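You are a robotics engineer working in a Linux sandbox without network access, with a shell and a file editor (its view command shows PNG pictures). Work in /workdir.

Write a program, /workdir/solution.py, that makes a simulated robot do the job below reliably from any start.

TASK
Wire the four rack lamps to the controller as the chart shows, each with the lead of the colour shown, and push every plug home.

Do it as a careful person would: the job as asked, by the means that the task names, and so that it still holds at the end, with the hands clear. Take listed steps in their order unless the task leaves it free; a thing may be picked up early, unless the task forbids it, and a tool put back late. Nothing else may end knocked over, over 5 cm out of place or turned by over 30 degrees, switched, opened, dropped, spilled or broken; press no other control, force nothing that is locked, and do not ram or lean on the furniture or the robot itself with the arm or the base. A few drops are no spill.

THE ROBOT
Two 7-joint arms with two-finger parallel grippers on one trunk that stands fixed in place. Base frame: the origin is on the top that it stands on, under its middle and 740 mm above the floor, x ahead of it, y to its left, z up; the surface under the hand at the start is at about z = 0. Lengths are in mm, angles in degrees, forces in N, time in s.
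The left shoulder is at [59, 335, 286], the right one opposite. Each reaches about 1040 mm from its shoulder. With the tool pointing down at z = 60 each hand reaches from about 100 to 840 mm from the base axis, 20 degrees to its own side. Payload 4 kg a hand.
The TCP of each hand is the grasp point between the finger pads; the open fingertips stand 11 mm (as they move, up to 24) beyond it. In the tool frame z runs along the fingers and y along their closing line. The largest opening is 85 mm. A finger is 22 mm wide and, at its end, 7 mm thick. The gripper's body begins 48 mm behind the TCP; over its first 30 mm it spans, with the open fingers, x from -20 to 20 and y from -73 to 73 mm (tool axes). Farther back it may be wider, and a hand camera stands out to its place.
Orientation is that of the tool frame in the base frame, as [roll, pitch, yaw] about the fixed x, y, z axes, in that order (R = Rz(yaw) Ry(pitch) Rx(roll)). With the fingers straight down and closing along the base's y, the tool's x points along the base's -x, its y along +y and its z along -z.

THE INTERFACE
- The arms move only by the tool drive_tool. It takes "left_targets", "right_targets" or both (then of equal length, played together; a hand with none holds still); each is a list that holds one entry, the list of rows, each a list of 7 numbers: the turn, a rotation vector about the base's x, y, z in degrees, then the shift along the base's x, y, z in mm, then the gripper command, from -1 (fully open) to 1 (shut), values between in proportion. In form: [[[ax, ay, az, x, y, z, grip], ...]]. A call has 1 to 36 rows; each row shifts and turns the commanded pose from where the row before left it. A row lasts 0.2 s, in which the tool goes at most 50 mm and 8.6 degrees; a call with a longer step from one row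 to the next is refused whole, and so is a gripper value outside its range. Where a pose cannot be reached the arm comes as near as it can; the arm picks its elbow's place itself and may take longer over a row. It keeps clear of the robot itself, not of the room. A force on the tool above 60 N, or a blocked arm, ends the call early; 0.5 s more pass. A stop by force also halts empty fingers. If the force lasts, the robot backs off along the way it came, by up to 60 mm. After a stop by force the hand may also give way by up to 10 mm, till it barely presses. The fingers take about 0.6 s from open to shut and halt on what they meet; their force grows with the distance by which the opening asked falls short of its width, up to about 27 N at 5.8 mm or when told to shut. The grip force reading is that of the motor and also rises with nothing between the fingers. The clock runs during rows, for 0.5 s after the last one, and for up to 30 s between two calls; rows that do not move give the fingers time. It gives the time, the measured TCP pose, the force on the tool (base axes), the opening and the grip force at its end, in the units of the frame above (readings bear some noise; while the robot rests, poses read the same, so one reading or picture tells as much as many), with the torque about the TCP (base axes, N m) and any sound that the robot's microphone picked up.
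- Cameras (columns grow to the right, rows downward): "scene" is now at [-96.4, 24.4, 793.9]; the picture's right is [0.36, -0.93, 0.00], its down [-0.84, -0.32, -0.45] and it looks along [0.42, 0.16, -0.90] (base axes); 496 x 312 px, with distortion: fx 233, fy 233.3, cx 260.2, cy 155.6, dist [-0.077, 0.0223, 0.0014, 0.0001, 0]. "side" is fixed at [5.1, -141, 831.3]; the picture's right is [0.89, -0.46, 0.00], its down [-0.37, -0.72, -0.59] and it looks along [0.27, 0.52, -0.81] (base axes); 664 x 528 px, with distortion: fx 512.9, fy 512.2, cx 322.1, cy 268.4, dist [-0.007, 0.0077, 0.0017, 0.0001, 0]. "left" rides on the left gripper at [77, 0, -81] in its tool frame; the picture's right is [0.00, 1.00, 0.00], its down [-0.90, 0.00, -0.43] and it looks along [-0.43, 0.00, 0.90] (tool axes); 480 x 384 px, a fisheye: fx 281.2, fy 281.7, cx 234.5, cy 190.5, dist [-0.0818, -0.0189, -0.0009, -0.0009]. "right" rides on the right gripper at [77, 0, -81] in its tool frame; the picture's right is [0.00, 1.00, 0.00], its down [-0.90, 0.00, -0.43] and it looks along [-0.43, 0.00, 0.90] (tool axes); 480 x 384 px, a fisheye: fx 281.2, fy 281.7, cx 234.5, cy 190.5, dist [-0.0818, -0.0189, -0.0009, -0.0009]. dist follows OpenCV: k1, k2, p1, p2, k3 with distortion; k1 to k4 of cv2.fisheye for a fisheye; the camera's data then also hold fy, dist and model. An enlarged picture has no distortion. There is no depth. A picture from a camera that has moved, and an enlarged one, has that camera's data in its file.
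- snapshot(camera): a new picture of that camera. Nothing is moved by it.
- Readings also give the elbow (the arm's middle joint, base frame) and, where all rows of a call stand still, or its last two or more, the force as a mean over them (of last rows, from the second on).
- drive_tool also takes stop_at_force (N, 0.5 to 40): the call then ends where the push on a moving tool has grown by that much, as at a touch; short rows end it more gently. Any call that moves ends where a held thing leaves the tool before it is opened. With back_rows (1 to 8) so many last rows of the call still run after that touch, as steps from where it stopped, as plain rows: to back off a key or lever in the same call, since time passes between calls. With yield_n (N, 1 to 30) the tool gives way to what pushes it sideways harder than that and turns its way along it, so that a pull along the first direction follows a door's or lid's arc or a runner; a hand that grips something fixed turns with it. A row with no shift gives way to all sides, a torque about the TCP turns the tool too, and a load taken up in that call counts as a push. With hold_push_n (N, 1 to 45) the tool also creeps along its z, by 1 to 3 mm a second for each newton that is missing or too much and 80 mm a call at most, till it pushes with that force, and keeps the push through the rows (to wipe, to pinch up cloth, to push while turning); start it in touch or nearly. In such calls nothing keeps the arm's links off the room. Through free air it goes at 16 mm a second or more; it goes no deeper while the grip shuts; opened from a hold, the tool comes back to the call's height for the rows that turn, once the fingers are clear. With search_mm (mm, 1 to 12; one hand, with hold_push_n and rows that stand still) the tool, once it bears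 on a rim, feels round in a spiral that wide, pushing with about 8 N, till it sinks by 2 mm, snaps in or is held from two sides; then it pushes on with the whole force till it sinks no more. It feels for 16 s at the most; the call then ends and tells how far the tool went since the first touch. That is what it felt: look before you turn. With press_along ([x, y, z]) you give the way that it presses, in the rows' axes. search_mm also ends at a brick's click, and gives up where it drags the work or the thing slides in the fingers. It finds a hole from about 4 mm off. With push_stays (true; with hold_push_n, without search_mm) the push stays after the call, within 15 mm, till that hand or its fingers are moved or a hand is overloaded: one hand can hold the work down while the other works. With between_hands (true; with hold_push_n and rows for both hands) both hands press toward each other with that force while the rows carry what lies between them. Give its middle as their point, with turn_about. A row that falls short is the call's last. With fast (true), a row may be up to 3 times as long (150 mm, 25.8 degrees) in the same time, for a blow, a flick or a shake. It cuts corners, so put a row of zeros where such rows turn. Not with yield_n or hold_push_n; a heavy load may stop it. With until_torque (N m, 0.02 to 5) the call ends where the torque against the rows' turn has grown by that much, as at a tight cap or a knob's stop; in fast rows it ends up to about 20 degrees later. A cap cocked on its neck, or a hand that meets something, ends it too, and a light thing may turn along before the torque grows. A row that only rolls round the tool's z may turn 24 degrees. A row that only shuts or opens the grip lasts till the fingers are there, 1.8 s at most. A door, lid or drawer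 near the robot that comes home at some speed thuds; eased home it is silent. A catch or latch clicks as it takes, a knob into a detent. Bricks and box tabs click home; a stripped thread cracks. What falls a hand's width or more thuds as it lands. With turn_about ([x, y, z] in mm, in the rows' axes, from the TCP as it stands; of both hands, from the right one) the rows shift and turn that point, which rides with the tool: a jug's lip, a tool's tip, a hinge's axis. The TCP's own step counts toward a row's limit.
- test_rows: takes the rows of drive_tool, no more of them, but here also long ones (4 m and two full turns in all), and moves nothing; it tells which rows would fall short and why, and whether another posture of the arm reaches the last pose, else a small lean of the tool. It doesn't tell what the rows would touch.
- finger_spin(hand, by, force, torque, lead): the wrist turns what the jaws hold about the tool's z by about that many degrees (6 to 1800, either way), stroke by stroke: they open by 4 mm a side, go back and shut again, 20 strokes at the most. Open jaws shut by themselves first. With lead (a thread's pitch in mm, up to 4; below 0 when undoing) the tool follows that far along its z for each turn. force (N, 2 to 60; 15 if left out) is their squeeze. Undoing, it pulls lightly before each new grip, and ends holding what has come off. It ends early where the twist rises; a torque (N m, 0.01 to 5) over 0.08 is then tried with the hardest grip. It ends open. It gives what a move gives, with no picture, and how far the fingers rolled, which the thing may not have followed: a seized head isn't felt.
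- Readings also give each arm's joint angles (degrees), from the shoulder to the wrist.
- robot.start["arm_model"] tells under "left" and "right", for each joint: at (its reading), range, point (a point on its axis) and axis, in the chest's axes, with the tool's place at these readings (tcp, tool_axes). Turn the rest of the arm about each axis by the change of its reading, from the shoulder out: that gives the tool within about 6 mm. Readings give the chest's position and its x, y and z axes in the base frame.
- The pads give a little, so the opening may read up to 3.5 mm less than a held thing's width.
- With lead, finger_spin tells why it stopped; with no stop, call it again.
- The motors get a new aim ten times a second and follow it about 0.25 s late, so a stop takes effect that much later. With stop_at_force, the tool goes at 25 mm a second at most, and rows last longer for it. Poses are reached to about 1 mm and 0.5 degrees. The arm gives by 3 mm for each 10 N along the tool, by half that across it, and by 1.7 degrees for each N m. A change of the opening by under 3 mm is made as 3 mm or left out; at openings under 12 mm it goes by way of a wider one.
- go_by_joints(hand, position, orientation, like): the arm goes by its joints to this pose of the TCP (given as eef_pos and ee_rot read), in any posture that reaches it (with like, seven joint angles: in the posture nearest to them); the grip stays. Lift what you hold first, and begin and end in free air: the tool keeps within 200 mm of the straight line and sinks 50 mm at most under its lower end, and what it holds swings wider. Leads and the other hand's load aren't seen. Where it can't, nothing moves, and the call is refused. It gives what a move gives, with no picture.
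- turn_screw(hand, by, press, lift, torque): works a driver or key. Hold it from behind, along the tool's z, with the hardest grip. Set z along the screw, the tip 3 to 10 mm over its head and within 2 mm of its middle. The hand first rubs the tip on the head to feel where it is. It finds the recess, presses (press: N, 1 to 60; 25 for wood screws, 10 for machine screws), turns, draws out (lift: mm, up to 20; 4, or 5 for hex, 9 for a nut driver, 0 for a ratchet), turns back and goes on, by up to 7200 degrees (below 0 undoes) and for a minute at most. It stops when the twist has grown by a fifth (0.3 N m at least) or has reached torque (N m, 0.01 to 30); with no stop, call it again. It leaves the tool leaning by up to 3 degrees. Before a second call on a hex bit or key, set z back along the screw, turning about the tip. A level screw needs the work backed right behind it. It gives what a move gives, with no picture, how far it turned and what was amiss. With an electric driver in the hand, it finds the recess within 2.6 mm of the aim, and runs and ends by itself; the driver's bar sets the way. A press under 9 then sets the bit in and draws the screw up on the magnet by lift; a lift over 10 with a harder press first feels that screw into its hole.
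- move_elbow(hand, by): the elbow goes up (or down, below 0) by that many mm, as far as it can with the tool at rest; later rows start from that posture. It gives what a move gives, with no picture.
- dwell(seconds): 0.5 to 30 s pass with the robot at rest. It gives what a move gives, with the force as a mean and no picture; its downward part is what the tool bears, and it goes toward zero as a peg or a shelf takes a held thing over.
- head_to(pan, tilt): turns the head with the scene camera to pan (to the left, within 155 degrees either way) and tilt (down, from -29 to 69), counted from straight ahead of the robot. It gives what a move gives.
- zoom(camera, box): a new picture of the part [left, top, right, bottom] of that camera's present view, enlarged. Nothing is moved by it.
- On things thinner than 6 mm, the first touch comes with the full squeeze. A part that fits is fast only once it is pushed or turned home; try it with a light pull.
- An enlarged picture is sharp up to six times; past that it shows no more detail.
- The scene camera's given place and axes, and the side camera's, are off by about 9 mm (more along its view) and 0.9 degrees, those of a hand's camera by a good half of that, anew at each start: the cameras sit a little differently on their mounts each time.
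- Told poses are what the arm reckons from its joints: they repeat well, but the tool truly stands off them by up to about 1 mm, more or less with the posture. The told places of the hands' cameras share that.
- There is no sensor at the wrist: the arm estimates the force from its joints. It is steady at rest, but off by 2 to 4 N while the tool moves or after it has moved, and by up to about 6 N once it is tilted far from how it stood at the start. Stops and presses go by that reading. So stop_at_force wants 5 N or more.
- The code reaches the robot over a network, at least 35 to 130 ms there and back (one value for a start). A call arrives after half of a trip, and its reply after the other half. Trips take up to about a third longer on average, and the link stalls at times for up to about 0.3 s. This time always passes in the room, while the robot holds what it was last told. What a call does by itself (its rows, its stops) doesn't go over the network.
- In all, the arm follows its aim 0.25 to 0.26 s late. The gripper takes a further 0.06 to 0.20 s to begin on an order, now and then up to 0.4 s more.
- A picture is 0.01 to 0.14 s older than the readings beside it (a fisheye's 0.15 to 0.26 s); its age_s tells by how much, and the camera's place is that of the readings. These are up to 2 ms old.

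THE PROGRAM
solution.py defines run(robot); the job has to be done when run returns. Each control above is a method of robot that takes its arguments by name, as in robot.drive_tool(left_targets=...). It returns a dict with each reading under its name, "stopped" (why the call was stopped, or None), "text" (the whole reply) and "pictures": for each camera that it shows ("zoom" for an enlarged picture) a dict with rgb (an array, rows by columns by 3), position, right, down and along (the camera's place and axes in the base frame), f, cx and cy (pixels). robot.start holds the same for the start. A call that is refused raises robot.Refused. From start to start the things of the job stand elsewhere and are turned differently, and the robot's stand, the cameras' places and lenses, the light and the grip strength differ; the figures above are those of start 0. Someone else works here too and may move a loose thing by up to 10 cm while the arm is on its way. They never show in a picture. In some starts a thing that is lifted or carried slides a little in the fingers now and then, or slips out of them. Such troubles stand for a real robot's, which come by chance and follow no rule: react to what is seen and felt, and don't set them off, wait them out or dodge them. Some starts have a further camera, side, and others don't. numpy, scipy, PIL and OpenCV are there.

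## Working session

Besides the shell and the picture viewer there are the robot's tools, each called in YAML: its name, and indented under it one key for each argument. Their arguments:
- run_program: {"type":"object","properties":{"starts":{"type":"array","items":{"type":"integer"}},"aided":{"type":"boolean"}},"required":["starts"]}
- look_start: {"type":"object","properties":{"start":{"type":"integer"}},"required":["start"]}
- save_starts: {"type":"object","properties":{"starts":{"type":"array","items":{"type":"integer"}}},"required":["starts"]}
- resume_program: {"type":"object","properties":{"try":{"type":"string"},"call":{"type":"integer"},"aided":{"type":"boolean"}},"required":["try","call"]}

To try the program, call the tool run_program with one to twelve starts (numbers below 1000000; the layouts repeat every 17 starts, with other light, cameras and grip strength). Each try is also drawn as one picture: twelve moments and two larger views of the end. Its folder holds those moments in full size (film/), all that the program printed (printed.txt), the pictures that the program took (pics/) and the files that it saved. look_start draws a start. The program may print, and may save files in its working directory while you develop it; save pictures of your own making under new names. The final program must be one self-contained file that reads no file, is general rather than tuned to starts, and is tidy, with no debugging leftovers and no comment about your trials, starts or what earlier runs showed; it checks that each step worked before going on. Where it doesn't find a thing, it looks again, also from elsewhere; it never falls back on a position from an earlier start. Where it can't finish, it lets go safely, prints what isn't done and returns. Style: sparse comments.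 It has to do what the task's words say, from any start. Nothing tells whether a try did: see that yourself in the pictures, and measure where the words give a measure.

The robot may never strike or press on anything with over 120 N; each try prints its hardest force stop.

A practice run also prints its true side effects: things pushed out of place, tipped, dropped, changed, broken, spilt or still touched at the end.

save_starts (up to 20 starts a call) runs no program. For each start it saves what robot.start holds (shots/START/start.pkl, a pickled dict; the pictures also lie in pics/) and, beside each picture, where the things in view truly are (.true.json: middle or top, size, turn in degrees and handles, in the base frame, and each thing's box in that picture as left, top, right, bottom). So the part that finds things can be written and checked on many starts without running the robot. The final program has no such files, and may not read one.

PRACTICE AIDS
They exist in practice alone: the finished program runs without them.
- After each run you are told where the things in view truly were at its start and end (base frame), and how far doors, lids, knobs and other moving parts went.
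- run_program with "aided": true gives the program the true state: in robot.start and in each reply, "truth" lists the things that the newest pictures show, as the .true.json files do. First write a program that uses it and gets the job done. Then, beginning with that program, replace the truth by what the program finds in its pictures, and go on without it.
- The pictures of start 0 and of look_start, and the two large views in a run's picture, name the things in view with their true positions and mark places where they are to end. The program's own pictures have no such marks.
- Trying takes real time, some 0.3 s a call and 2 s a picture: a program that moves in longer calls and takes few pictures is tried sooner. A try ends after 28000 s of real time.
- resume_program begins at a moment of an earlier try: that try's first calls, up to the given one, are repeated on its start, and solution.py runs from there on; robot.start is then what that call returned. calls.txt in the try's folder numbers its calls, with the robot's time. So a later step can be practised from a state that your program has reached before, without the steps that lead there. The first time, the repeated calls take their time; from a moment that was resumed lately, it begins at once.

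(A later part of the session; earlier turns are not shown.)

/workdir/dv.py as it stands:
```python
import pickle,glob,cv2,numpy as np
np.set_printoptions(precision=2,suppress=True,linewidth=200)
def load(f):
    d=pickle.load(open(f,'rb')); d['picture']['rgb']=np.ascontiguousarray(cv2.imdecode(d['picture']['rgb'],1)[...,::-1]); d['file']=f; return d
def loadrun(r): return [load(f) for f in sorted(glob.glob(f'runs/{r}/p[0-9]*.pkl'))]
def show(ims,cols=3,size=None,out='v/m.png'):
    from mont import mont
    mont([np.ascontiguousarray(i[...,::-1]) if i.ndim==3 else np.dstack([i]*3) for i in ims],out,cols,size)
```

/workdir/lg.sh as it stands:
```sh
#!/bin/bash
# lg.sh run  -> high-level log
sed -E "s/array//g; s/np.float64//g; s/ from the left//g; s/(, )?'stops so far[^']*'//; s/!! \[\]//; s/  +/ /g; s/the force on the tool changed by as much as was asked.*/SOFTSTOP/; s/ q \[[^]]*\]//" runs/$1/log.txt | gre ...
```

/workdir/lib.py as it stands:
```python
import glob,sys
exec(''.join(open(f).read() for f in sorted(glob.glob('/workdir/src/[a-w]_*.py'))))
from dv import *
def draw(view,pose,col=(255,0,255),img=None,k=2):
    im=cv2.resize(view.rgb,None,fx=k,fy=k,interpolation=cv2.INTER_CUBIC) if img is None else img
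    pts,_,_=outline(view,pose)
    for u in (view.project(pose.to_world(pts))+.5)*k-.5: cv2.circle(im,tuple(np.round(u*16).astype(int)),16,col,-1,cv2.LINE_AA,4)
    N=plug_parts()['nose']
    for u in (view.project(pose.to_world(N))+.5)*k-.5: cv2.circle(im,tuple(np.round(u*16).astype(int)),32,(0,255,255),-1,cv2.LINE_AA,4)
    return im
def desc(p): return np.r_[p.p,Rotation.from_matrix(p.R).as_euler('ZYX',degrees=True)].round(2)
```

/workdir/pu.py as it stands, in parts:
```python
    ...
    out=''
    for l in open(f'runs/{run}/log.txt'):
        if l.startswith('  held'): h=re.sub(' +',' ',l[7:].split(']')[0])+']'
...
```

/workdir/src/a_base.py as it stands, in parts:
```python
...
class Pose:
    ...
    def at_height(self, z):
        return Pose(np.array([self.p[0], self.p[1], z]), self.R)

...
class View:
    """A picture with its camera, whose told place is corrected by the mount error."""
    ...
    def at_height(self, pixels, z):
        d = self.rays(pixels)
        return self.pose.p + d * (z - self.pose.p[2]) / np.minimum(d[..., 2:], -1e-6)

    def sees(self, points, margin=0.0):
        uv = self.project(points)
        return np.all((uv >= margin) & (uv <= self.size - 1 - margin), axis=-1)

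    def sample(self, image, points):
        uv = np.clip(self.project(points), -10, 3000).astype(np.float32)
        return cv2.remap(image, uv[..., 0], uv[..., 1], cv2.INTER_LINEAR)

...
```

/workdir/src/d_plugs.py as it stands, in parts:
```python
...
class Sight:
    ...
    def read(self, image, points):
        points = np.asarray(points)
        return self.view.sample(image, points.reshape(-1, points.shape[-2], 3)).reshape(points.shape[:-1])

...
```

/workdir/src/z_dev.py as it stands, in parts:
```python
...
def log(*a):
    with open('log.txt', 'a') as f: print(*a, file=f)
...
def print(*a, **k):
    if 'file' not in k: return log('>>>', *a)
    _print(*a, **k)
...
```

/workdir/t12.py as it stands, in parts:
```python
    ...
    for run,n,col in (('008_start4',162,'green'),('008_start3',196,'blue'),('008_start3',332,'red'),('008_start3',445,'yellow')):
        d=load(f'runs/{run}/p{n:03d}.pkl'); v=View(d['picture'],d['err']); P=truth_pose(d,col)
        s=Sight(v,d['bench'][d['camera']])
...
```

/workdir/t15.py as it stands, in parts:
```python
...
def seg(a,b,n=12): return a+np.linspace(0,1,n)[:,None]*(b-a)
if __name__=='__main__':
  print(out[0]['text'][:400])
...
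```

View /workdir/runs/012_start12/film.png

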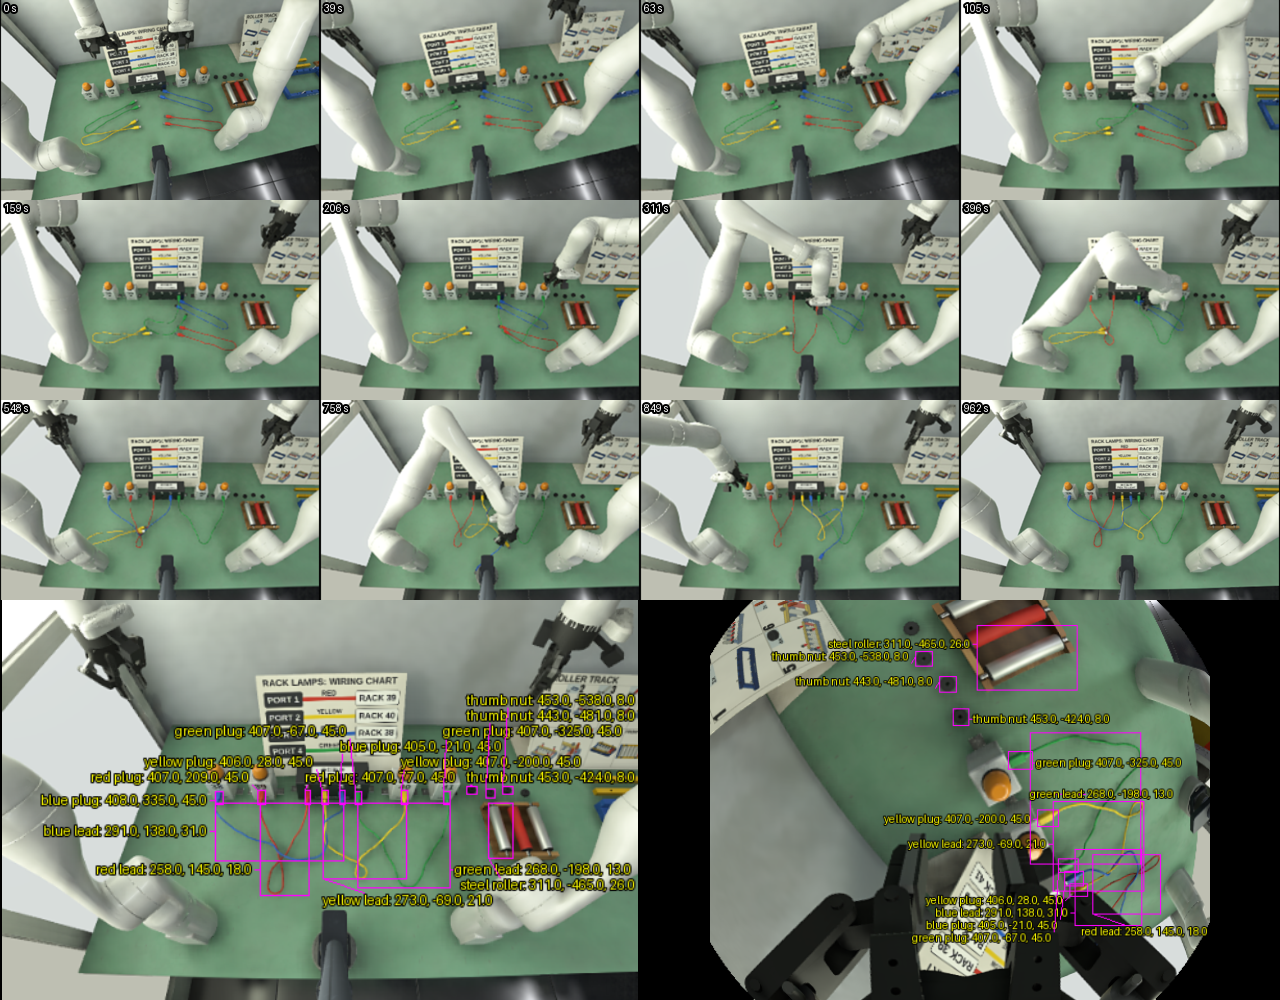

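```bash
cd /workdir && cat > t16.py <<'E'
from lib import *
import re
for run in sys.argv[1:]:
    L=open(f'runs/{run}/log.txt').read().split('\n'); z=None
    sv=[l for l in L if l.startswith('SURVEY')][0]; print(sv[:420])
    for l in L:
        m=re.match(r'\s+#(\d+) zoom (left|right)',l)
        if m: z=int(m[1]),m[2]
        if l.startswith('  check'):
            d=load(f'runs/{run}/p{z[0]:03d}.pkl'); v=View(d['picture'],d['err']); c=v.at_height(v.size/2,45)
            T=[t for t in d['truth'] if t['name'].endswith('plug')]
            t=min(T,key=lambda t:np.linalg.norm(np.array(t['centre'])-c)) if T else {}
            print(z,re.sub(' +',' ',l.replace('from the left','')),'|',t.get('centre'),t.get('yaw',t.get('turn')), t.get('size'))
E
python3 t16.py 012_start4 012_start12; python3 - <<'E'
from lib import *
d=load('runs/012_start4/p441.pkl') if __import__('os').path.exists('runs/012_start4/p441.pkl') else None
import glob
d=load(sorted(glob.glob('runs/012_start4/p44*.pkl'))[0]); print(d['truth'])
E
```

```text
SURVEY [('b', 422.5, 436.4, 45.1), ('r', 422.4, 310.7, 45.1), ('r', 420.6, 177.4, 45.1), ('y', 420.4, 129.4, 45.1), ('b', 420.3, 81.4, 45.1), ('g', 420.2, 33.4, 45.1), ('y', 420.7, -99.2, 45.1), ('g', 420.7, -224.5, 45.1)] [array([-2.1, -2.6,  1.3, -0.1,  0.8,  0.3]), array([ 2.2,  0.2,  2.3,  0.4, -0.1,  0.3])]
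(78, 'left')  check port 3 [ 1. 0.6 0.1 -0.2 0.3 0.4] 0.88 | [407.0, 81.0, 46.0] -90.0 [15.0, 14.0, 53.0]
(128, 'left')  check lamp 1 [-2.2 -0.9 -0. 1.5 -0.5 -0. ] 1.0 | [406.0, 434.0, 45.0] -89.0 [15.0, 14.0, 53.0]
(144, 'left')  check lamp 1 [-1.1 -0.3 -0. 0.4 -0.3 0. ] 1.0 | [407.0, 435.0, 45.0] -90.0 [15.0, 14.0, 53.0]
(170, 'right')  check port 4 [ 1.1 0.7 0.1 0.1 -0.6 -0.2] 0.95 | [407.0, 33.0, 45.0] -90.0 [15.0, 14.0, 53.0]
(224, 'left')  check lamp 4 [-0. 0.5 -0.1 -0.3 0.2 -0. ] 1.0 | [407.0, -225.0, 46.0] -91.0 [15.0, 14.0, 53.0]
(249, 'left')  check port 1 [ 0.7 -0.2 0.1 0.2 -0.1 0.3] 0.91 | [408.0, 177.0, 45.0] -90.0 [15.0, 14.0, 53.0]
(294, 'left')  check lamp 2 [-1. -0.3 -0. 0. 0.2 0.1] 1.0 | [407.0, 310.0, 46.0] -90.0 [15.0, 14.0, 53.0]
(344, 'right')  check port 2 [-1.2 0.5 0.1 0.1 0.5 -0.1] 0.9 | [406.0, 129.0, 44.0] -90.0 [15.0, 14.0, 53.0]
(385, 'right')  check lamp 3 [ 0.5 -0.1 -0. -0.1 0.1 -0.2] 1.0 | [407.0, -100.0, 46.0] -90.0 [15.0, 14.0, 53.0]
(388, 'right')  check lamp 4 [ 0.1 0.6 -0.1 -0.6 -0.2 -0.1] 1.0 | [407.0, -225.0, 45.0] -91.0 [15.0, 14.0, 53.0]
(391, 'right')  check lamp 3 [ 0.7 -0.1 0. -0.1 -0.5 -0. ] 1.0 | [407.0, -100.0, 46.0] -90.0 [15.0, 14.0, 53.0]
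(394, 'right')  check port 4 [ 1.5 0.3 0.1 0.6 -0.6 -0.3] 0.96 | [407.0, 33.0, 45.0] -89.0 [15.0, 14.0, 53.0]
(397, 'right')  check port 3 [-0.3 -0.1 0. 1.3 1. -0.2] 0.97 | [407.0, 80.0, 45.0] -89.0 [15.0, 14.0, 53.0]
(400, 'right')  check port 2 [-0.8 0.3 0.1 0.3 0.6 -0. ] 0.84 | [406.0, 129.0, 45.0] -90.0 [15.0, 14.0, 53.0]
(403, 'right')  check port 1 [ 0.9 -0.1 0.1 -0. -0.2 0.1] 0.97 | [407.0, 177.0, 45.0] -90.0 [15.0, 14.0, 53.0]
(407, 'left')  check lamp 2 [-1.2 -0.2 -0. 0.5 -0.3 0.1] 1.0 | [407.0, 310.0, 45.0] -90.0 [15.0, 14.0, 53.0]
(412, 'left')  check lamp 1 [-2. -0.4 -0. 1.1 -0.4 -0.1] 1.0 | [407.0, 435.0, 45.0] -89.0 [15.0, 14.0, 53.0]
(427, 'left')  check lamp 1 [-3.2 -0.4 -0. 0.2 -0.3 -0.2] 1.0 | [406.0, 435.0, 45.0] -90.0 [15.0, 14.0, 53.0]
(443, 'left')  check lamp 1 [-3.7 -0.4 -0. 0.1 -0.8 -0.2] 1.0 | [406.0, 435.0, 45.0] -90.0 [15.0, 14.0, 53.0]
SURVEY [('b', 421.6, 334.9, 44.9), ('r', 420.7, 210.0, 44.9), ('r', 421.3, 76.9, 44.9), ('y', 421.2, 28.9, 44.9), ('b', 421.2, -19.1, 44.9), ('g', 421.1, -67.1, 44.9), ('y', 421.4, -200.1, 44.9), ('g', 421.1, -324.9, 44.9)] [array([ 2.8, -5.8,  1.4,  0.2,  0.1, -0.4]), array([-2.9,  1.2, -7.4,  0. ,  0.1,  0.5])]
(74, 'right')  check port 4 [ 1.4 0.7 0.1 -0. -0.6 -0. ] 0.9 | [407.0, -67.0, 45.0] -90.0 [15.0, 14.0, 53.0]
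(123, 'right')  check lamp 4 [ 1.1 -0. -0. 0.1 -0.2 0.3] 1.0 | [407.0, -325.0, 45.0] -90.0 [15.0, 14.0, 53.0]
(170, 'left')  check port 1 [ 1.2 0.1 0.1 0. 0.2 -0.1] 0.96 | [407.0, 77.0, 45.0] -90.0 [15.0, 14.0, 53.0]
(215, 'left')  check lamp 2 [ 0.8 -0.1 -0.1 0.1 0.2 0.1] 1.0 | [408.0, 210.0, 45.0] -90.0 [15.0, 14.0, 53.0]
(276, 'left')  check port 3 [ 0.8 -0.1 0.1 0. 0.2 -0.3] 0.87 | [408.0, -19.0, 45.0] -90.0 [15.0, 14.0, 53.0]
(318, 'left')  check lamp 1 [ 0. -0. -0. 0.4 0.1 -0.3] 1.0 | [407.0, 335.0, 46.0] -90.0 [15.0, 14.0, 53.0]
(362, 'right')  check port 2 [ 0.2 0.5 0.1 -0. 0.3 0.1] 0.73 | [406.0, 29.0, 45.0] 90.0 [15.0, 14.0, 53.0]
(464, 'left')  check lamp 3 [ 0.2 -0.6 0. 0.1 -1.1 -0.3] 1.0 | [407.0, -200.0, 44.0] 90.0 [15.0, 14.0, 53.0]
(469, 'right')  check lamp 4 [ 0.7 0.5 -0.1 -0.3 -0.4 0.2] 1.0 | [407.0, -325.0, 45.0] -90.0 [15.0, 14.0, 53.0]
(473, 'right')  check lamp 3 [ 0.1 0.1 0. 0.1 -0.9 -0.2] 1.0 | [407.0, -200.0, 44.0] 90.0 [15.0, 14.0, 53.0]
(476, 'right')  check port 4 [-0.2 0.9 0. -0.1 0.2 -0.4] 1.0 | [407.0, -67.0, 45.0] -90.0 [15.0, 14.0, 53.0]
(479, 'right')  check port 3 [-1.4 -1.4 0. 5. 0.9 -0.2] 0.99 | [405.0, -21.0, 45.0] -85.0 [15.0, 14.0, 53.0]
(482, 'right')  check port 2 [-0.1 -0.7 0.1 3.5 1.3 0.2] 0.98 | [406.0, 28.0, 45.0] 93.0 [15.0, 14.0, 53.0]
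(485, 'right')  check port 1 [ 1.2 0.2 0.1 0.1 -0.1 0.1] 0.93 | [407.0, 77.0, 45.0] -90.0 [15.0, 14.0, 53.0]
(488, 'right')  check lamp 2 [ 1.3 -0.2 -0. 1.7 -0.2 0.1] 1.0 | [407.0, 209.0, 45.0] -88.0 [15.0, 14.0, 53.0]
(493, 'left')  check lamp 1 [ 0. 0. 0. -0. 0. -0.] 0.0 | [407.0, 209.0, 45.0] -88.0 [15.0, 14.0, 53.0]
(521, 'left')  check lamp 1 [-0.3 0.2 -0. 0.1 -0.2 -0.7] 1.0 | [408.0, 335.0, 45.0] 90.0 [15.0, 14.0, 53.0]
(525, 'right')  check lamp 4 [ 0.9 0.1 -0.1 -0.3 -0.3 0.2] 1.0 | [407.0, -325.0, 45.0] -90.0 [15.0, 14.0, 53.0]
(528, 'right')  check lamp 3 [ 0.3 0.2 0. -0.3 -0.7 -0.2] 1.0 | [407.0, -200.0, 45.0] 90.0 [15.0, 14.0, 53.0]
(531, 'right')  check port 4 [-0.1 0.8 0. 0. 0.3 -0.5] 1.0 | [407.0, -67.0, 45.0] -90.0 [15.0, 14.0, 53.0]
(534, 'right')  check port 3 [-1.5 -1.3 0. 4.4 0.9 -0.2] 1.0 | [405.0, -21.0, 45.0] -86.0 [15.0, 14.0, 53.0]
(537, 'right')  check port 2 [-0.2 -0.9 0.1 3.1 1. 0.2] 1.0 | [406.0, 28.0, 45.0] 93.0 [15.0, 14.0, 53.0]
(540, 'right')  check port 1 [1.2 0.3 0.1 0. 0.1 0.1] 0.93 | [407.0, 77.0, 45.0] -90.0 [15.0, 14.0, 53.0]
(543, 'right')  check lamp 2 [ 1.6 -0.4 -0. 1.6 -0.2 0.1] 1.0 | [407.0, 209.0, 45.0] -88.0 [15.0, 14.0, 53.0]
(547, 'left')  check lamp 1 [ 0.1 0.5 -0. 0.2 -0.6 -0.6] 1.0 | [408.0, 335.0, 45.0] 90.0 [15.0, 14.0, 53.0]
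[{'name': 'red lead', 'centre': [249.0, 240.0, 19.0], 'corners': [[382.0, 310.0, 46.0], [132.0, 254.0, 2.0], [132.0, 220.0, 2.0], [383.0, 177.0, 45.0]], 'top_z': 46.0}, {'name': 'red plug', 'centre': [407.0, 310.0, 45.0], 'size': [15.0, 14.0, 53.0], 'yaw': -90.0, 'tilt': 89, 'foot_top_z': [38.0, 52.0]}, {'name': 'red plug', 'centre': [407.0, 177.0, 45.0], 'size': [15.0, 14.0, 53.0], 'yaw': -90.0, 'tilt': 90, 'foot_top_z': [38.0, 52.0]}, {'name': 'yellow lead', 'centre': [273.0, 15.0, 18.0], 'corners': [[382.0, 129.0, 44.0], [178.0, 30.0, 2.0], [171.0, 5.0, 2.0], [383.0, -100.0, 46.0]], 'top_z': 47.0}, {'name': 'yellow plug', 'centre': [406.0, 129.0, 45.0], 'size': [15.0, 14.0, 53.0], 'yaw': -90.0, 'tilt': 91, 'foot_top_z': [37.0, 52.0]}, {'name': 'yellow plug', 'centre': [407.0, -100.0, 46.0], 'size': [15.0, 14.0, 53.0], 'yaw': -90.0, 'tilt': 88, 'foot_top_z': [38.0, 53.0]}, {'name': 'blue lead', 'centre': [318.0, 247.0, 28.0], 'corners': [[381.0, 435.0, 44.0], [333.0, 416.0, 26.0], [349.0, 86.0, 53.0], [382.0, 80.0, 45.0]], 'top_z': 73.0}, {'name': 'blue plug', 'centre': [407.0, 81.0, 45.0], 'size': [15.0, 14.0, 53.0], 'yaw': -89.0, 'tilt': 91, 'foot_top_z': [37.0, 52.0]}, {'name': 'blue plug', 'centre': [406.0, 435.0, 45.0], 'size': [15.0, 14.0, 53.0], 'yaw': -90.0, 'tilt': 91, 'foot_top_z': [37.0, 52.0]}, {'name': 'green lead', 'centre': [279.0, -103.0, 18.0], 'corners': [[383.0, 33.0, 45.0], [187.0, -87.0, 3.0], [189.0, -113.0, 2.0], [383.0, -225.0, 46.0]], 'top_z': 46.0}, {'name': 'green plug', 'centre': [407.0, 33.0, 45.0], 'size': [15.0, 14.0, 53.0], 'yaw': -89.0, 'tilt': 90, 'foot_top_z': [38.0, 52.0]}, {'name': 'green plug', 'centre': [407.0, -225.0, 45.0], 'size': [15.0, 14.0, 53.0], 'yaw': -91.0, 'tilt': 89, 'foot_top_z': [38.0, 53.0]}, {'name': 'thumb nut', 'centre':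 [453.0, -438.0, 8.0], 'size': [26.0, 26.0, 16.0], 'yaw': 0.0, 'tilt': 0, 'foot_top_z': [0.0, 16.0]}, {'name': 'thumb nut', 'centre': [443.0, -381.0, 8.0], 'size': [26.0, 26.0, 16.0], 'yaw': 0.0, 'tilt': 0, 'foot_top_z': [0.0, 16.0]}, {'name': 'thumb nut', 'centre': [443.0, -495.0, 8.0], 'size': [26.0, 26.0, 16.0], 'yaw': 0.0, 'tilt': 0, 'foot_top_z': [0.0, 16.0]}, {'name': 'red roller', 'centre': [311.0, -425.0, 26.0], 'size': [30.0, 166.0, 30.0], 'yaw': -90.0, 'tilt': 0, 'foot_top_z': [11.0, 41.0]}]
```

```bash
cd /workdir && ./lg.sh 012_start8 170 | grep -v "grip gap\|^ held" | awk '!(/^PLUGS/ && prev ~ /^PLUGS/){print} {prev=$0}' | head -190
```

```text
SURVEY [('b', 421.3, 334.7, 44.9), ('r', 421.2, 209.8, 44.9), ('r', 421.0, 76.8, 44.9), ('y', 421.0, 28.8, 44.9), ('b', 420.9, -19.2, 44.9), ('g', 420.9, -67.2, 44.9), ('
PLUGS [('r', 272, -92, 96, 0.9), ('r', 234, -110, 88, 0.89), ('y', 232, 20, -120, 0.95), ('y', 188, 26, -112, 0.93), ('b', 374, -153, 72, 0.93), ('b', 335, -136, 64, 0.92
LEAD blue 1
PLAN blue port 3 left cost 0.8 0.0 behind 0.0 held [-5. 0. 22.] open 31 [ 327. -144. 28. -112. 12. -180.] 
 #75 dr l t=129 [398.6, -19.0, 66.7] [-180, 10, 180] F [-7.7, -0.4, -0.8] g 14.8 !! ['heard: snap']
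 check port 3 [0.8 0.2 0.1 0.2 0.1 0. ] 0.87
PLUGS [('r', 275, -61, 104, 0.89), ('r', 229, -32, 88, 0.88), ('y', 232, 20, -120, 0.94), ('y', 188, 26, -112, 0.93), ('b', 417, -96, 72, 0.87), ('g', 324, 59, -88, 0.96)
LEAD blue 1
PLAN blue lamp 1 left cost 8.0 5.3 behind 0.0 held [-13. 0. 24.] open 31 [ 401. -110. 30. -102. 4. -166.] 
 #104 dr l t=191 [393.1, 335.0, 68.5] [180, 4, 180] F [-7.0, -3.1, 1.6] g 14.8 !! ['heard: snap']
 check lamp 1 [ 0.1 0.6 -0. 0.3 -0.5 -0.1] 1.0
PLUGS [('r', 242, 26, 80, 0.88), ('r', 272, 14, 88, 0.83), ('y', 188, 26, -112, 0.93), ('y', 225, 34, -128, 0.55), ('g', 325, 60, -88, 0.96), ('g', 287, 42, -80, 0.9)]
LEAD green 1
PLAN green port 4 right cost 7.7 0.0 behind 0.0 held [-5. 0. 22.] open 31 [325. 70. 28. 92. 12. 180.] 
PLAN green port 4 right cost 2.3 0.0 behind 0.0 held [-5. 0. 22.] open 31 [321. 70. 28. 92. 12. 180.] 
 #134 dr r t=240 [398.4, -66.8, 66.2] [180, 11, -180] F [-11.8, -1.9, 0.0] g 14.8 !! ['heard: snap']
 check port 4 [ 1. 0.7 0.1 0.1 -0.4 -0.1] 0.89
PLUGS [('r', 242, 26, 80, 0.88), ('r', 272, 14, 88, 0.83), ('y', 188, 26, -112, 0.92), ('y', 192, 38, 80, 0.68), ('g', 299, 26, -40, 0.93)]
LEAD green 1
PLAN green move right cost 11.2 5.1 behind 0.0 held [ 8. 0. 23.] open 31 [303. 23. 30. 140. 6. 180.] [326. -69. -40.]
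PLAN green move right cost 7.5 4.5 behind 0.0 held [ 8. 0. 22.] open 31 [301. 21. 30. 139. 0. 180.] [326. -69. -41.]
 #155 dr r t=275 [311.3, -12.2, 81.0] [-180, 0, 139] F [-0.9, -2.0, 1.8] g 15.2 !! ["stopped in row 14 (right hand): SOFTSTOP
PLUGS [('r', 242, 26, 80, 0.79), ('r', 272, 15, 96, 0.78), ('y', 190, 32, -144, 0.88), ('y', 209, 41, 16, 0.69), ('g', 320, -75, -48, 0.96)]
LEAD green 2
PLAN green lamp 4 right cost 6.1 0.8 behind 0.0 held [-5. 0. 20.] open 31 [316. -69. 27. 132. 6. 180.] 
PLAN green lamp 4 right cost 1.6 0.8 behind 0.0 held [-5. 0. 20.] open 31 [312. -68. 27. 135. 6. 180.] 
 #176 dr r t=311 [310.7, -68.5, 29.4] [-180, 6, 135] F [-2.1, -0.4, 1.7] g 15.2 !! ["stopped in row 2 (right hand): SOFTSTOP
>>> Trying again: the lead caught on something.
 #177 dr r t=312 [311.0, -68.2, 29.5] [-180, 6, 135] F [-2.4, -0.6, 0.4] g 15.2 !! ["stopped in row 1 (right hand): SOFTSTOP
PLUGS [('r', 276, 19, 88, 0.81), ('r', 243, 28, 72, 0.75), ('y', 194, 34, -144, 0.89), ('y', 208, 41, 16, 0.7), ('g', 312, -73, -48, 0.94)]
LEAD green 3
PLAN green lamp 4 right cost 11.6 0.8 behind 0.0 held [-5. 0. 20.] open 31 [307. -67. 27. 132. 6. 180.] 
PLAN green lamp 4 right cost 6.2 0.8 behind 0.0 held [-5. 0. 19.] open 31 [304. -69. 26. 131. -1. 180.] 
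 #193 dr r t=333 [304.9, -67.5, 37.8] [-180, -1, 131] F [-1.9, 1.1, 1.7] g 30.8 !! ["stopped in row 7 (right hand): SOFTSTOP
>>> Trying again: the fingers met something on their way down.
PLUGS [('r', 279, 21, 88, 0.83), ('r', 244, 30, 72, 0.67), ('y', 194, 34, -144, 0.89), ('y', 209, 42, 16, 0.69), ('g', 295, -76, -56, 0.96)]
LEAD green 4
PLAN green lamp 4 right cost 13.9 3.6 behind 0.0 held [-5. 0. 24.] open 31 [290. -69. 30. 124. 6. 180.] 
PLAN green lamp 4 right cost 7.1 2.8 behind 0.0 held [-5. 0. 22.] open 31 [288. -72. 30. 127. -2. 180.] 
 #221 dr r t=382 [403.9, -325.2, 65.7] [-180, 2, 180] F [-12.6, -0.8, 4.2] g 14.8 !! ['heard: snap']
 check lamp 4 [ 0.7 0.1 -0.1 -0.1 -0. -0. ] 1.0
PLUGS [('r', 279, 22, 88, 0.86), ('r', 247, 27, 64, 0.77), ('y', 208, 77, 112, 0.9), ('y', 215, 58, -80, 0.66)]
LEAD yellow 1
PLAN yellow port 2 left cost 10.7 0.0 behind 0.0 held [-5. 0. 22.] open 31 [212. 68. 28. -68. 12. 180.] 
PLAN yellow port 2 left cost 5.8 3.6 behind 0.0 held [-5. 0. 24.] open 31 [206. 71. 30. -72. 6. 180.] 
>>> Trying again: the yellow plug has slid in the fingers.
PLUGS [('r', 253, 28, 128, 0.88), ('r', 260, 14, -72, 0.66), ('y', 214, 113, 120, 0.94), ('y', 376, 83, 56, 0.46)]
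 #254 dr l t=438 [460.2, 430.6, 389.1] [-180, 0, -30] F [0.2, -1.0, 0.6] g 25.8 !! ['heard: thud']
PLUGS [('r', 358, 53, 72, 0.91), ('r', 242, 42, 120, 0.88), ('y', 344, 98, 32, 0.94), ('y', 202, 128, 120, 0.92)]
LEAD red 1
PLAN red port 1 left cost 6.7 0.0 behind 0.0 held [-5. 0. 22.] open 31 [ 355. 44. 28. -108. 12. -180.] 
PLAN red port 1 left cost 2.6 0.0 behind 0.0 held [-5. 0. 22.] open 31 [ 349. 46. 28. -115. 12. -180.] 
 #276 dr l t=474 [399.5, 76.8, 64.2] [179, 14, 180] F [-10.9, 1.2, -3.0] g 15.2 !! ['heard: snap']
 check port 1 [ 1.2 0.2 0.1 0.4 0.5 -0. ] 0.92
PLUGS [('r', 234, 47, 128, 0.9), ('y', 339, 94, 32, 0.95), ('y', 202, 127, 120, 0.93)]
LEAD red 1
PLAN red lamp 2 left cost 4.8 3.6 behind 0.0 held [-5. 0. 24.] open 31 [236. 40. 30. -50. 6. 180.] 
 #304 dr l t=524 [398.1, 210.6, 70.8] [180, 5, 180] F [-7.3, -0.4, -2.0] g 14.8 !! ['heard: snap']
 check lamp 2 [ 0.5 0.2 -0. -0.1 0.4 0.1] 1.0
PLUGS [('y', 329, 86, 32, 0.95), ('y', 202, 126, 120, 0.86)]
LEAD yellow 2
PLAN yellow port 2 left cost 3.4 2.0 behind 0.0 held [-5. 0. 20.] open 31 [ 320. 84. 32. -151. -4. -180.] 
 #356 dr l t=619 [221.9, -22.3, 30.0] [180, 12, 180] F [-0.1, -0.3, 2.9] g 14.8 !! ["stopped in row 14 (left hand): SOFTSTOP
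>>> Trying again: the yellow plug does not go into port 2.
PLUGS [('y', 180, 136, 128, 0.92), ('y', 189, 13, -88, 0.92)]
LEAD yellow 3
PLAN yellow port 2 right cost 6.1 0.5 behind 0.0 held [-5. 0. 20.] open 31 [ 188. 25. 30. 89. 23. -172.] 
PLAN yellow port 2 right cost 2.3 0.0 behind 0.0 held [-5. 0. 20.] open 31 [184. 22. 29. 88. 19. 180.] 
 #413 dr r t=739 [317.8, -4.3, 34.3] [180, 11, 180] F [-2.9, 1.0, 3.7] g 14.1 !! ["stopped in row 14 (right hand): SOFTSTOP
>>> Trying again: the yellow plug does not go into port 2.
PLUGS [('y', 165, 144, 136, 0.92), ('y', 317, 5, -16, 0.75)]
LEAD yellow 4
>>> Trying again: the yellow plug is not where it was.
PLUGS [('y', 165, 144, 136, 0.92), ('y', 326, 4, -8, 0.82)]
LEAD yellow 5
>>> Trying again: the yellow plug is not where it was.
PLUGS [('y', 165, 144, 136, 0.92), ('y', 326, 4, -8, 0.82)]
LEAD yellow 6
PLAN yellow move right cost 15.4 7.7 behind 170.0 held [ 0. 0. 22.] open 20 [296. -27. 24. 104. 0. 180.] [ 326. -149. 90.]
PLAN yellow move right cost 14.9 10.8 behind 170.0 held [ 0. 0. 22.] open 20 [293. -28. 24. 96. 0. 180.] [ 326. -149. 90.]
 #443 dr r t=775 [313.3, -182.6, 50.5] [179, 0, 93] F [0.6, 3.9, -0.2] g 2.7 !! ["stopped in row 26 (right hand): SOFTSTOP
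 #444 dr r t=777 [315.3, -189.0, 50.3] [180, -1, 93] F [0.6, 6.0, 1.6] g 2.7 !! ["stopped in row 4 (right hand): SOFTSTOP
>>> Trying again: the lead caught on something.
PLUGS [('y', 227, -114, 112, 0.91), ('y', 210, 110, 128, 0.79)]
LEAD yellow 7
PLAN yellow port 2 left cost 1.5 0.0 behind 0.0 held [-5. 0. 22.] open 31 [ 234. -119. 28. -55. 12. 180.] 
>>> Trying again: the yellow plug does not go into port 2.
PLUGS [('y', 208, -90, 104, 0.9), ('y', 198, 129, 136, 0.73)]
LEAD yellow 8
PLAN yellow port 2 left cost 1.7 0.0 behind 0.0 held [-5. 0. 20.] open 31 [204. -94. 27. -83. 3. 180.] 
>>> Trying again: the yellow plug does not go into port 2.
PLUGS [('y', 253, -57, 72, 0.93), ('y', 198, 130, 136, 0.73)]
LEAD yellow 9
PLAN yellow port 2 left cost 1.3 0.0 behind 0.0 held [-5. 0. 20.] open 31 [ 246. -58. 28. -114. -0. -180.] 
>>> Trying again: the yellow plug does not go into port 2.
PLUGS [('y', 253, -60, 72, 0.93), ('y', 198, 130, 136, 0.73)]
LEAD yellow 10
PLAN yellow port 2 left cost 3.7 2.0 behind 0.0 held [-5. 0. 23.] open 31 [202. 121. 31. -42. 9. 180.] 
 #650 dr l t=1209 [311.0, 61.9, 96.3] [179, 0, -139] F [1.9, 5.2, -0.6] g 15.2 !! ["stopped in row 28 (left hand): SOFTSTOP
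 #651 dr l t=1211 [323.2, 58.7, 95.4] [179, 0, -151] F [2.5, 5.2, 0.0] g 15.2 !! ["stopped in row 5 (left hand): SOFTSTOP
>>> Trying again: the lead caught on something.
 #653 dr l t=1215 [323.6, 56.1, 35.6] [179, 0, -151] F [0.1, 0.9, 3.5] g 15.2 !! ["stopped in row 2 (left hand): SOFTSTOP
 #655 dr l t=1218 [322.5, 53.8, 189.4] [180, 0, -151] F [1.8, 0.3, -1.3] g 25.8 !! ['heard: pop']
PLUGS [('y', 255, -56, 80, 0.92), ('y', 265, 89, 104, 0.79)]
LEAD yellow 11
PLAN yellow port 2 left cost 7.2 0.0 behind 0.0 held [-5. 0. 20.] open 31 [ 249. -62. 31. -104. 5. -180.] 
>>> Trying again: the yellow plug does not go into port 2.
PLUGS [('y', 293, -204, 0, 0.94), ('y', 265, 90, 112, 0.78)]
LEAD yellow 12
PLAN yellow port 2 left cost 2.4 0.5 behind 0.0 held [-5. 0. 20.] open 31 [ 278. -199. 33. -180. 9. -173.] 
 #720 dr l t=1356 [300.2, -102.4, 31.9] [180, 12, -180] F [0.5, 0.7, 3.4] g 14.8 !! ["stopped in row 14 (left hand): SOFTSTOP
>>> Trying again: the yellow plug has slid in the fingers.
PLUGS [('y', 317, -99, -16, 0.81), ('y', 265, 90, 112, 0.78)]
LEAD yellow 13
PLAN yellow port 2 left cost 3.8 2.5 behind 0.0 held [-5. 0. 23.] open 31 [301. -97. 33. 165. 11. 173.] 
>>> Trying again: the fingers did not close on what they should.
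PLUGS [('y', 316, -100, -16, 0.84), ('y', 265, 90, 112, 0.78)]
LEAD yellow 14
>>> Trying again: the yellow plug is not where it was.
PLUGS [('y', 316, -100, -16, 0.82), ('y', 265, 90, 112, 0.78)]
LEAD yellow 15
PLAN yellow move left cost 11.0 5.1 behind 38.0 held [ 0. 0. 18.] open 11 [280. -90. 24. 168. 0. 180.] [ 326. -245. -12.]
PLAN yellow move left cost 9.4 5.1 behind 38.0 held [ 0. 0. 18.] open 11 [280. -90. 24. 168. 0. 180.] [ 326. -245. -12.]
>>> Trying again: the fingers did not close on what they should.
PLUGS [('y', 316, -99, -16, 0.82), ('y', 265, 90, 112, 0.78)]
LEAD yellow 16
PLAN yellow port 2 left cost 9.5 2.0 behind 0.0 held [-5. 0. 20.] open 31 [303. -95. 31. 164. 9. 180.] 
>>> Trying again: the fingers did not close on what they should.
PLUGS [('y', 311, -97, -16, 0.84), ('y', 265, 90, 112, 0.78)]
LEAD yellow 17
>>> Trying again: the yellow plug is not where it was.
PLUGS [('y', 316, -98, -16, 0.81), ('y', 265, 90, 112, 0.78)]
LEAD yellow 18
PLAN yellow move left cost 17.0 5.1 behind 38.0 held [ 0. 0. 18.] open 11 [280. -88. 24. 164. 0. 180.] [ 326. -245. -16.]
PLAN yellow port 2 left cost 17.5 2.6 behind 0.0 held [-5. 0. 23.] open 31 [302. -97. 33. 160. 11. 173.] 
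PLAN yellow move right cost 18.2 6.3 behind 74.0 held [ 0. 0. 19.] open 11 [283. -71. 24. -10. 0. 180.] [ 326. -245. 96.]
PLAN yellow port 2 right cost 18.0 2.0 behind 0.0 held [-5. 0. 20.] open 31 [303. -95. 31. 163. 2. 180.] 
PLAN yellow move right cost 17.9 6.9 behind 74.0 held [ 0. 0. 18.] open 11 [282. -71. 24. -9. 0. 180.] [ 326. -245. 97.]
>>> Trying again: no grasp of the yellow lead stands up to a close look.
PLUGS [('y', 316, -98, -16, 0.81), ('y', 265, 90, 112, 0.78)]
LEAD yellow 19
>>> Trying again: the yellow plug is not where it was.
PLUGS [('y', 316, -98, -16, 0.81), ('y', 265, 90, 112, 0.78)]
LEAD yellow 20
>>> Trying again: the yellow plug is not where it was.
PLUGS [('y', 316, -98, -16, 0.81), ('y', 265, 90, 112, 0.78)]
LEAD yellow 21
PLAN yellow move right cost 21.3 5.4 behind 38.0 held [ 0. 0. 18.] open 11 [280. -88. 24. -12. 0. 180.] [166. -53. -12.]
PLAN yellow port 2 right cost 17.9 2.0 behind 0.0 held [-5. 0. 20.] open 31 [302. -94. 32. 163. 6. 180.] 
PLAN yellow move right cost 29.9 16.9 behind 38.0 held [ 0. 0. 11.] open 11 [272. -86. 24. -17. 0. 180.] [166. -53. -17.]
PLAN yellow port 2 right cost 17.9 2.0 behind 0.0 held [-5. 0. 20.] open 31 [302. -94. 33. 163. 5. 180.] 
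PLAN yellow move right cost 30.0 16.9 behind 38.0 held [ 0. 0. 11.] open 11 [272. -86. 24. -17. 0. 180.] [166. -53. -17.]
>>> Trying again: no grasp of the yellow lead stands up to a close look.
PLUGS [('y', 316, -98, -16, 0.81), ('y', 265, 90, 112, 0.78)]
LEAD yellow 22
>>> Trying again: the yellow plug is not where it was.
PLUGS [('y', 316, -98, -16, 0.82), ('y', 265, 90, 112, 0.78)]
LEAD yellow 23
>>> Trying again: the yellow plug is not where it was.
PLUGS [('y', 316, -98, -16, 0.81), ('y', 265, 90, 112, 0.78)]
LEAD yellow 24
PLAN yellow port 2 right cost 16.6 2.8 behind 0.0 held [-5. 0. 20.] open 31 [304. -96. 30. 162. 4. 180.] 
>>> Trying again: the fingers did not close on what they should.
PLUGS [('y', 317, -98, -16, 0.81), ('y', 265, 90, 112, 0.78)]
LEAD yellow 25
>>> Trying again: the yellow plug is not where it was.
PLUGS [('y', 317, -98, -16, 0.81), ('y', 265, 90, 112, 0.78)]
LEAD yellow 26
>>> Trying again: the yellow plug is not where it was.
PLUGS [('y', 317, -98, -16, 0.81), ('y', 265, 90, 112, 0.78)]
LEAD yellow 27
PLAN yellow move right cost 21.7 6.0 behind 74.0 held [ 0. 0. 22.] open 11 [286. -70. 24. 168. 0. 180.] [ 326. -245. 93.]
PLAN yellow move right cost 20.1 6.0 behind 74.0 held [ 0. 0. 22.] open 11 [286. -70. 24. 168. 0. 180.] [ 326. -245. 93.]
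PLUGS [('y', 302, -3, 112, 0.94), ('y', 367, -272, -88, 0.83)]
LEAD yellow 28
>>> Trying again: the yellow plug is not where it was.
PLUGS [('y', 310, 3, 104, 0.93), ('y', 366, -270, -88, 0.79)]
LEAD yellow 29
>>> Trying again: the yellow plug is not where it was.
PLUGS [('y', 309, 4, 104, 0.94), ('y', 366, -270, -88, 0.8)]
LEAD yellow 30
PLAN yellow move right cost 15.1 9.0 behind 146.0 held [ 0. 0. 22.] open 20 [ 350. -135. 24. -64. 0. 180.] [ 326. -213. -55.]
PLAN yellow move right cost 22.1 14.6 behind 230.0 held [ 0. -0. 26.] open 20 [321. -50. 28. 110. 15. 171.] [ 326. -213. -55.]
PLAN yellow move right cost 30.5 22.7 behind 254.0 held [ 0. 0. 22.] open 20 [ 312. -34. 24. 96. 0. -180.] [ 326. -213. -55.]
PLAN yellow move left cost 40.5 30.5 behind 86.0 held [-0. 0. 26.] open 11 [ 370. -183. 28. 102. 15. 171.] [ 326. -213. -55.]
PLAN yellow move left cost 33.1 26.4 behind 38.0 held [-0. 0. 21.] open 11 [ 358. -228. 26. 112. 15. 180.] [ 326. -229. -68.]
>>> Trying again: no grasp of the yellow lead stands up to a close look.
PLUGS [('y', 312, 4, 96, 0.92), ('y', 367, -228, 72, 0.7)]
LEAD yellow 31
PLAN yellow port 2 left cost 13.6 5.5 behind 0.0 held [-9. 0. 27.] open 20 [313. -10. 31. -84. 12. 180.] 
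```

```bash
cd /workdir && cat > t13.py <<'E'
from lib import *
import re
def tops(run):
    out=[]; z=[]; lines=open(f'runs/{run}/log.txt').read().split('\n')
    for i,l in enumerate(lines):
        m=re.match(r'\s+#(\d+) zoom scene',l)
        if m: z.append(int(m[1]))
        if l.startswith('PLUGS') and lines[i+1].startswith('LEAD'): out.append((z[-4:],lines[i+1][5:17],l))
    sv=[l for l in lines if l.startswith('SURVEY')][0]
    ys=[float(m) for m in re.findall(r"\('\w', [\d.]+, (-?[\d.]+)",sv)]
    return out,np.mean(ys[2:6])
def ortho(run,ns,yc,res=1.5):
    ds=[load(f'runs/{run}/p{n:03d}.pkl') for n in ns]; vs=[View(d['picture'],d['err']) for d in ds]
    x,y=np.meshgrid(np.arange(480,20,-res),np.arange(yc+480,yc-480,-res),indexing='ij')
    P=np.dstack([x,y,np.full(x.shape,4.)]); im=np.zeros(x.shape+(3,),np.uint8)
    for v in vs:
        m=v.sees(P,1); im[m]=v.sample(v.rgb,P)[m]
    return im
if __name__=='__main__':
    run=sys.argv[1]; T,yc=tops(run); ks=eval('list(%s)'%sys.argv[2]) if len(sys.argv)>2 else range(min(len(T),15))
    ims=[]; res=1.5 if len(ks)>3 else 1.0
    for k in ks:
        if k>=len(T): continue
        im=ortho(run,T[k][0],yc,res); cv2.putText(im,f'{k} #{T[k][0][0]} {T[k][1]}',(5,15),0,.55,(255,255,255),1); ims.append(im)
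    print(len(T)); show(ims,1 if len(ims)<=3 else 2 if len(ims)<=8 else 3)
E
python3 t13.py 012_start8 'range(15)'
```

```text
60
```

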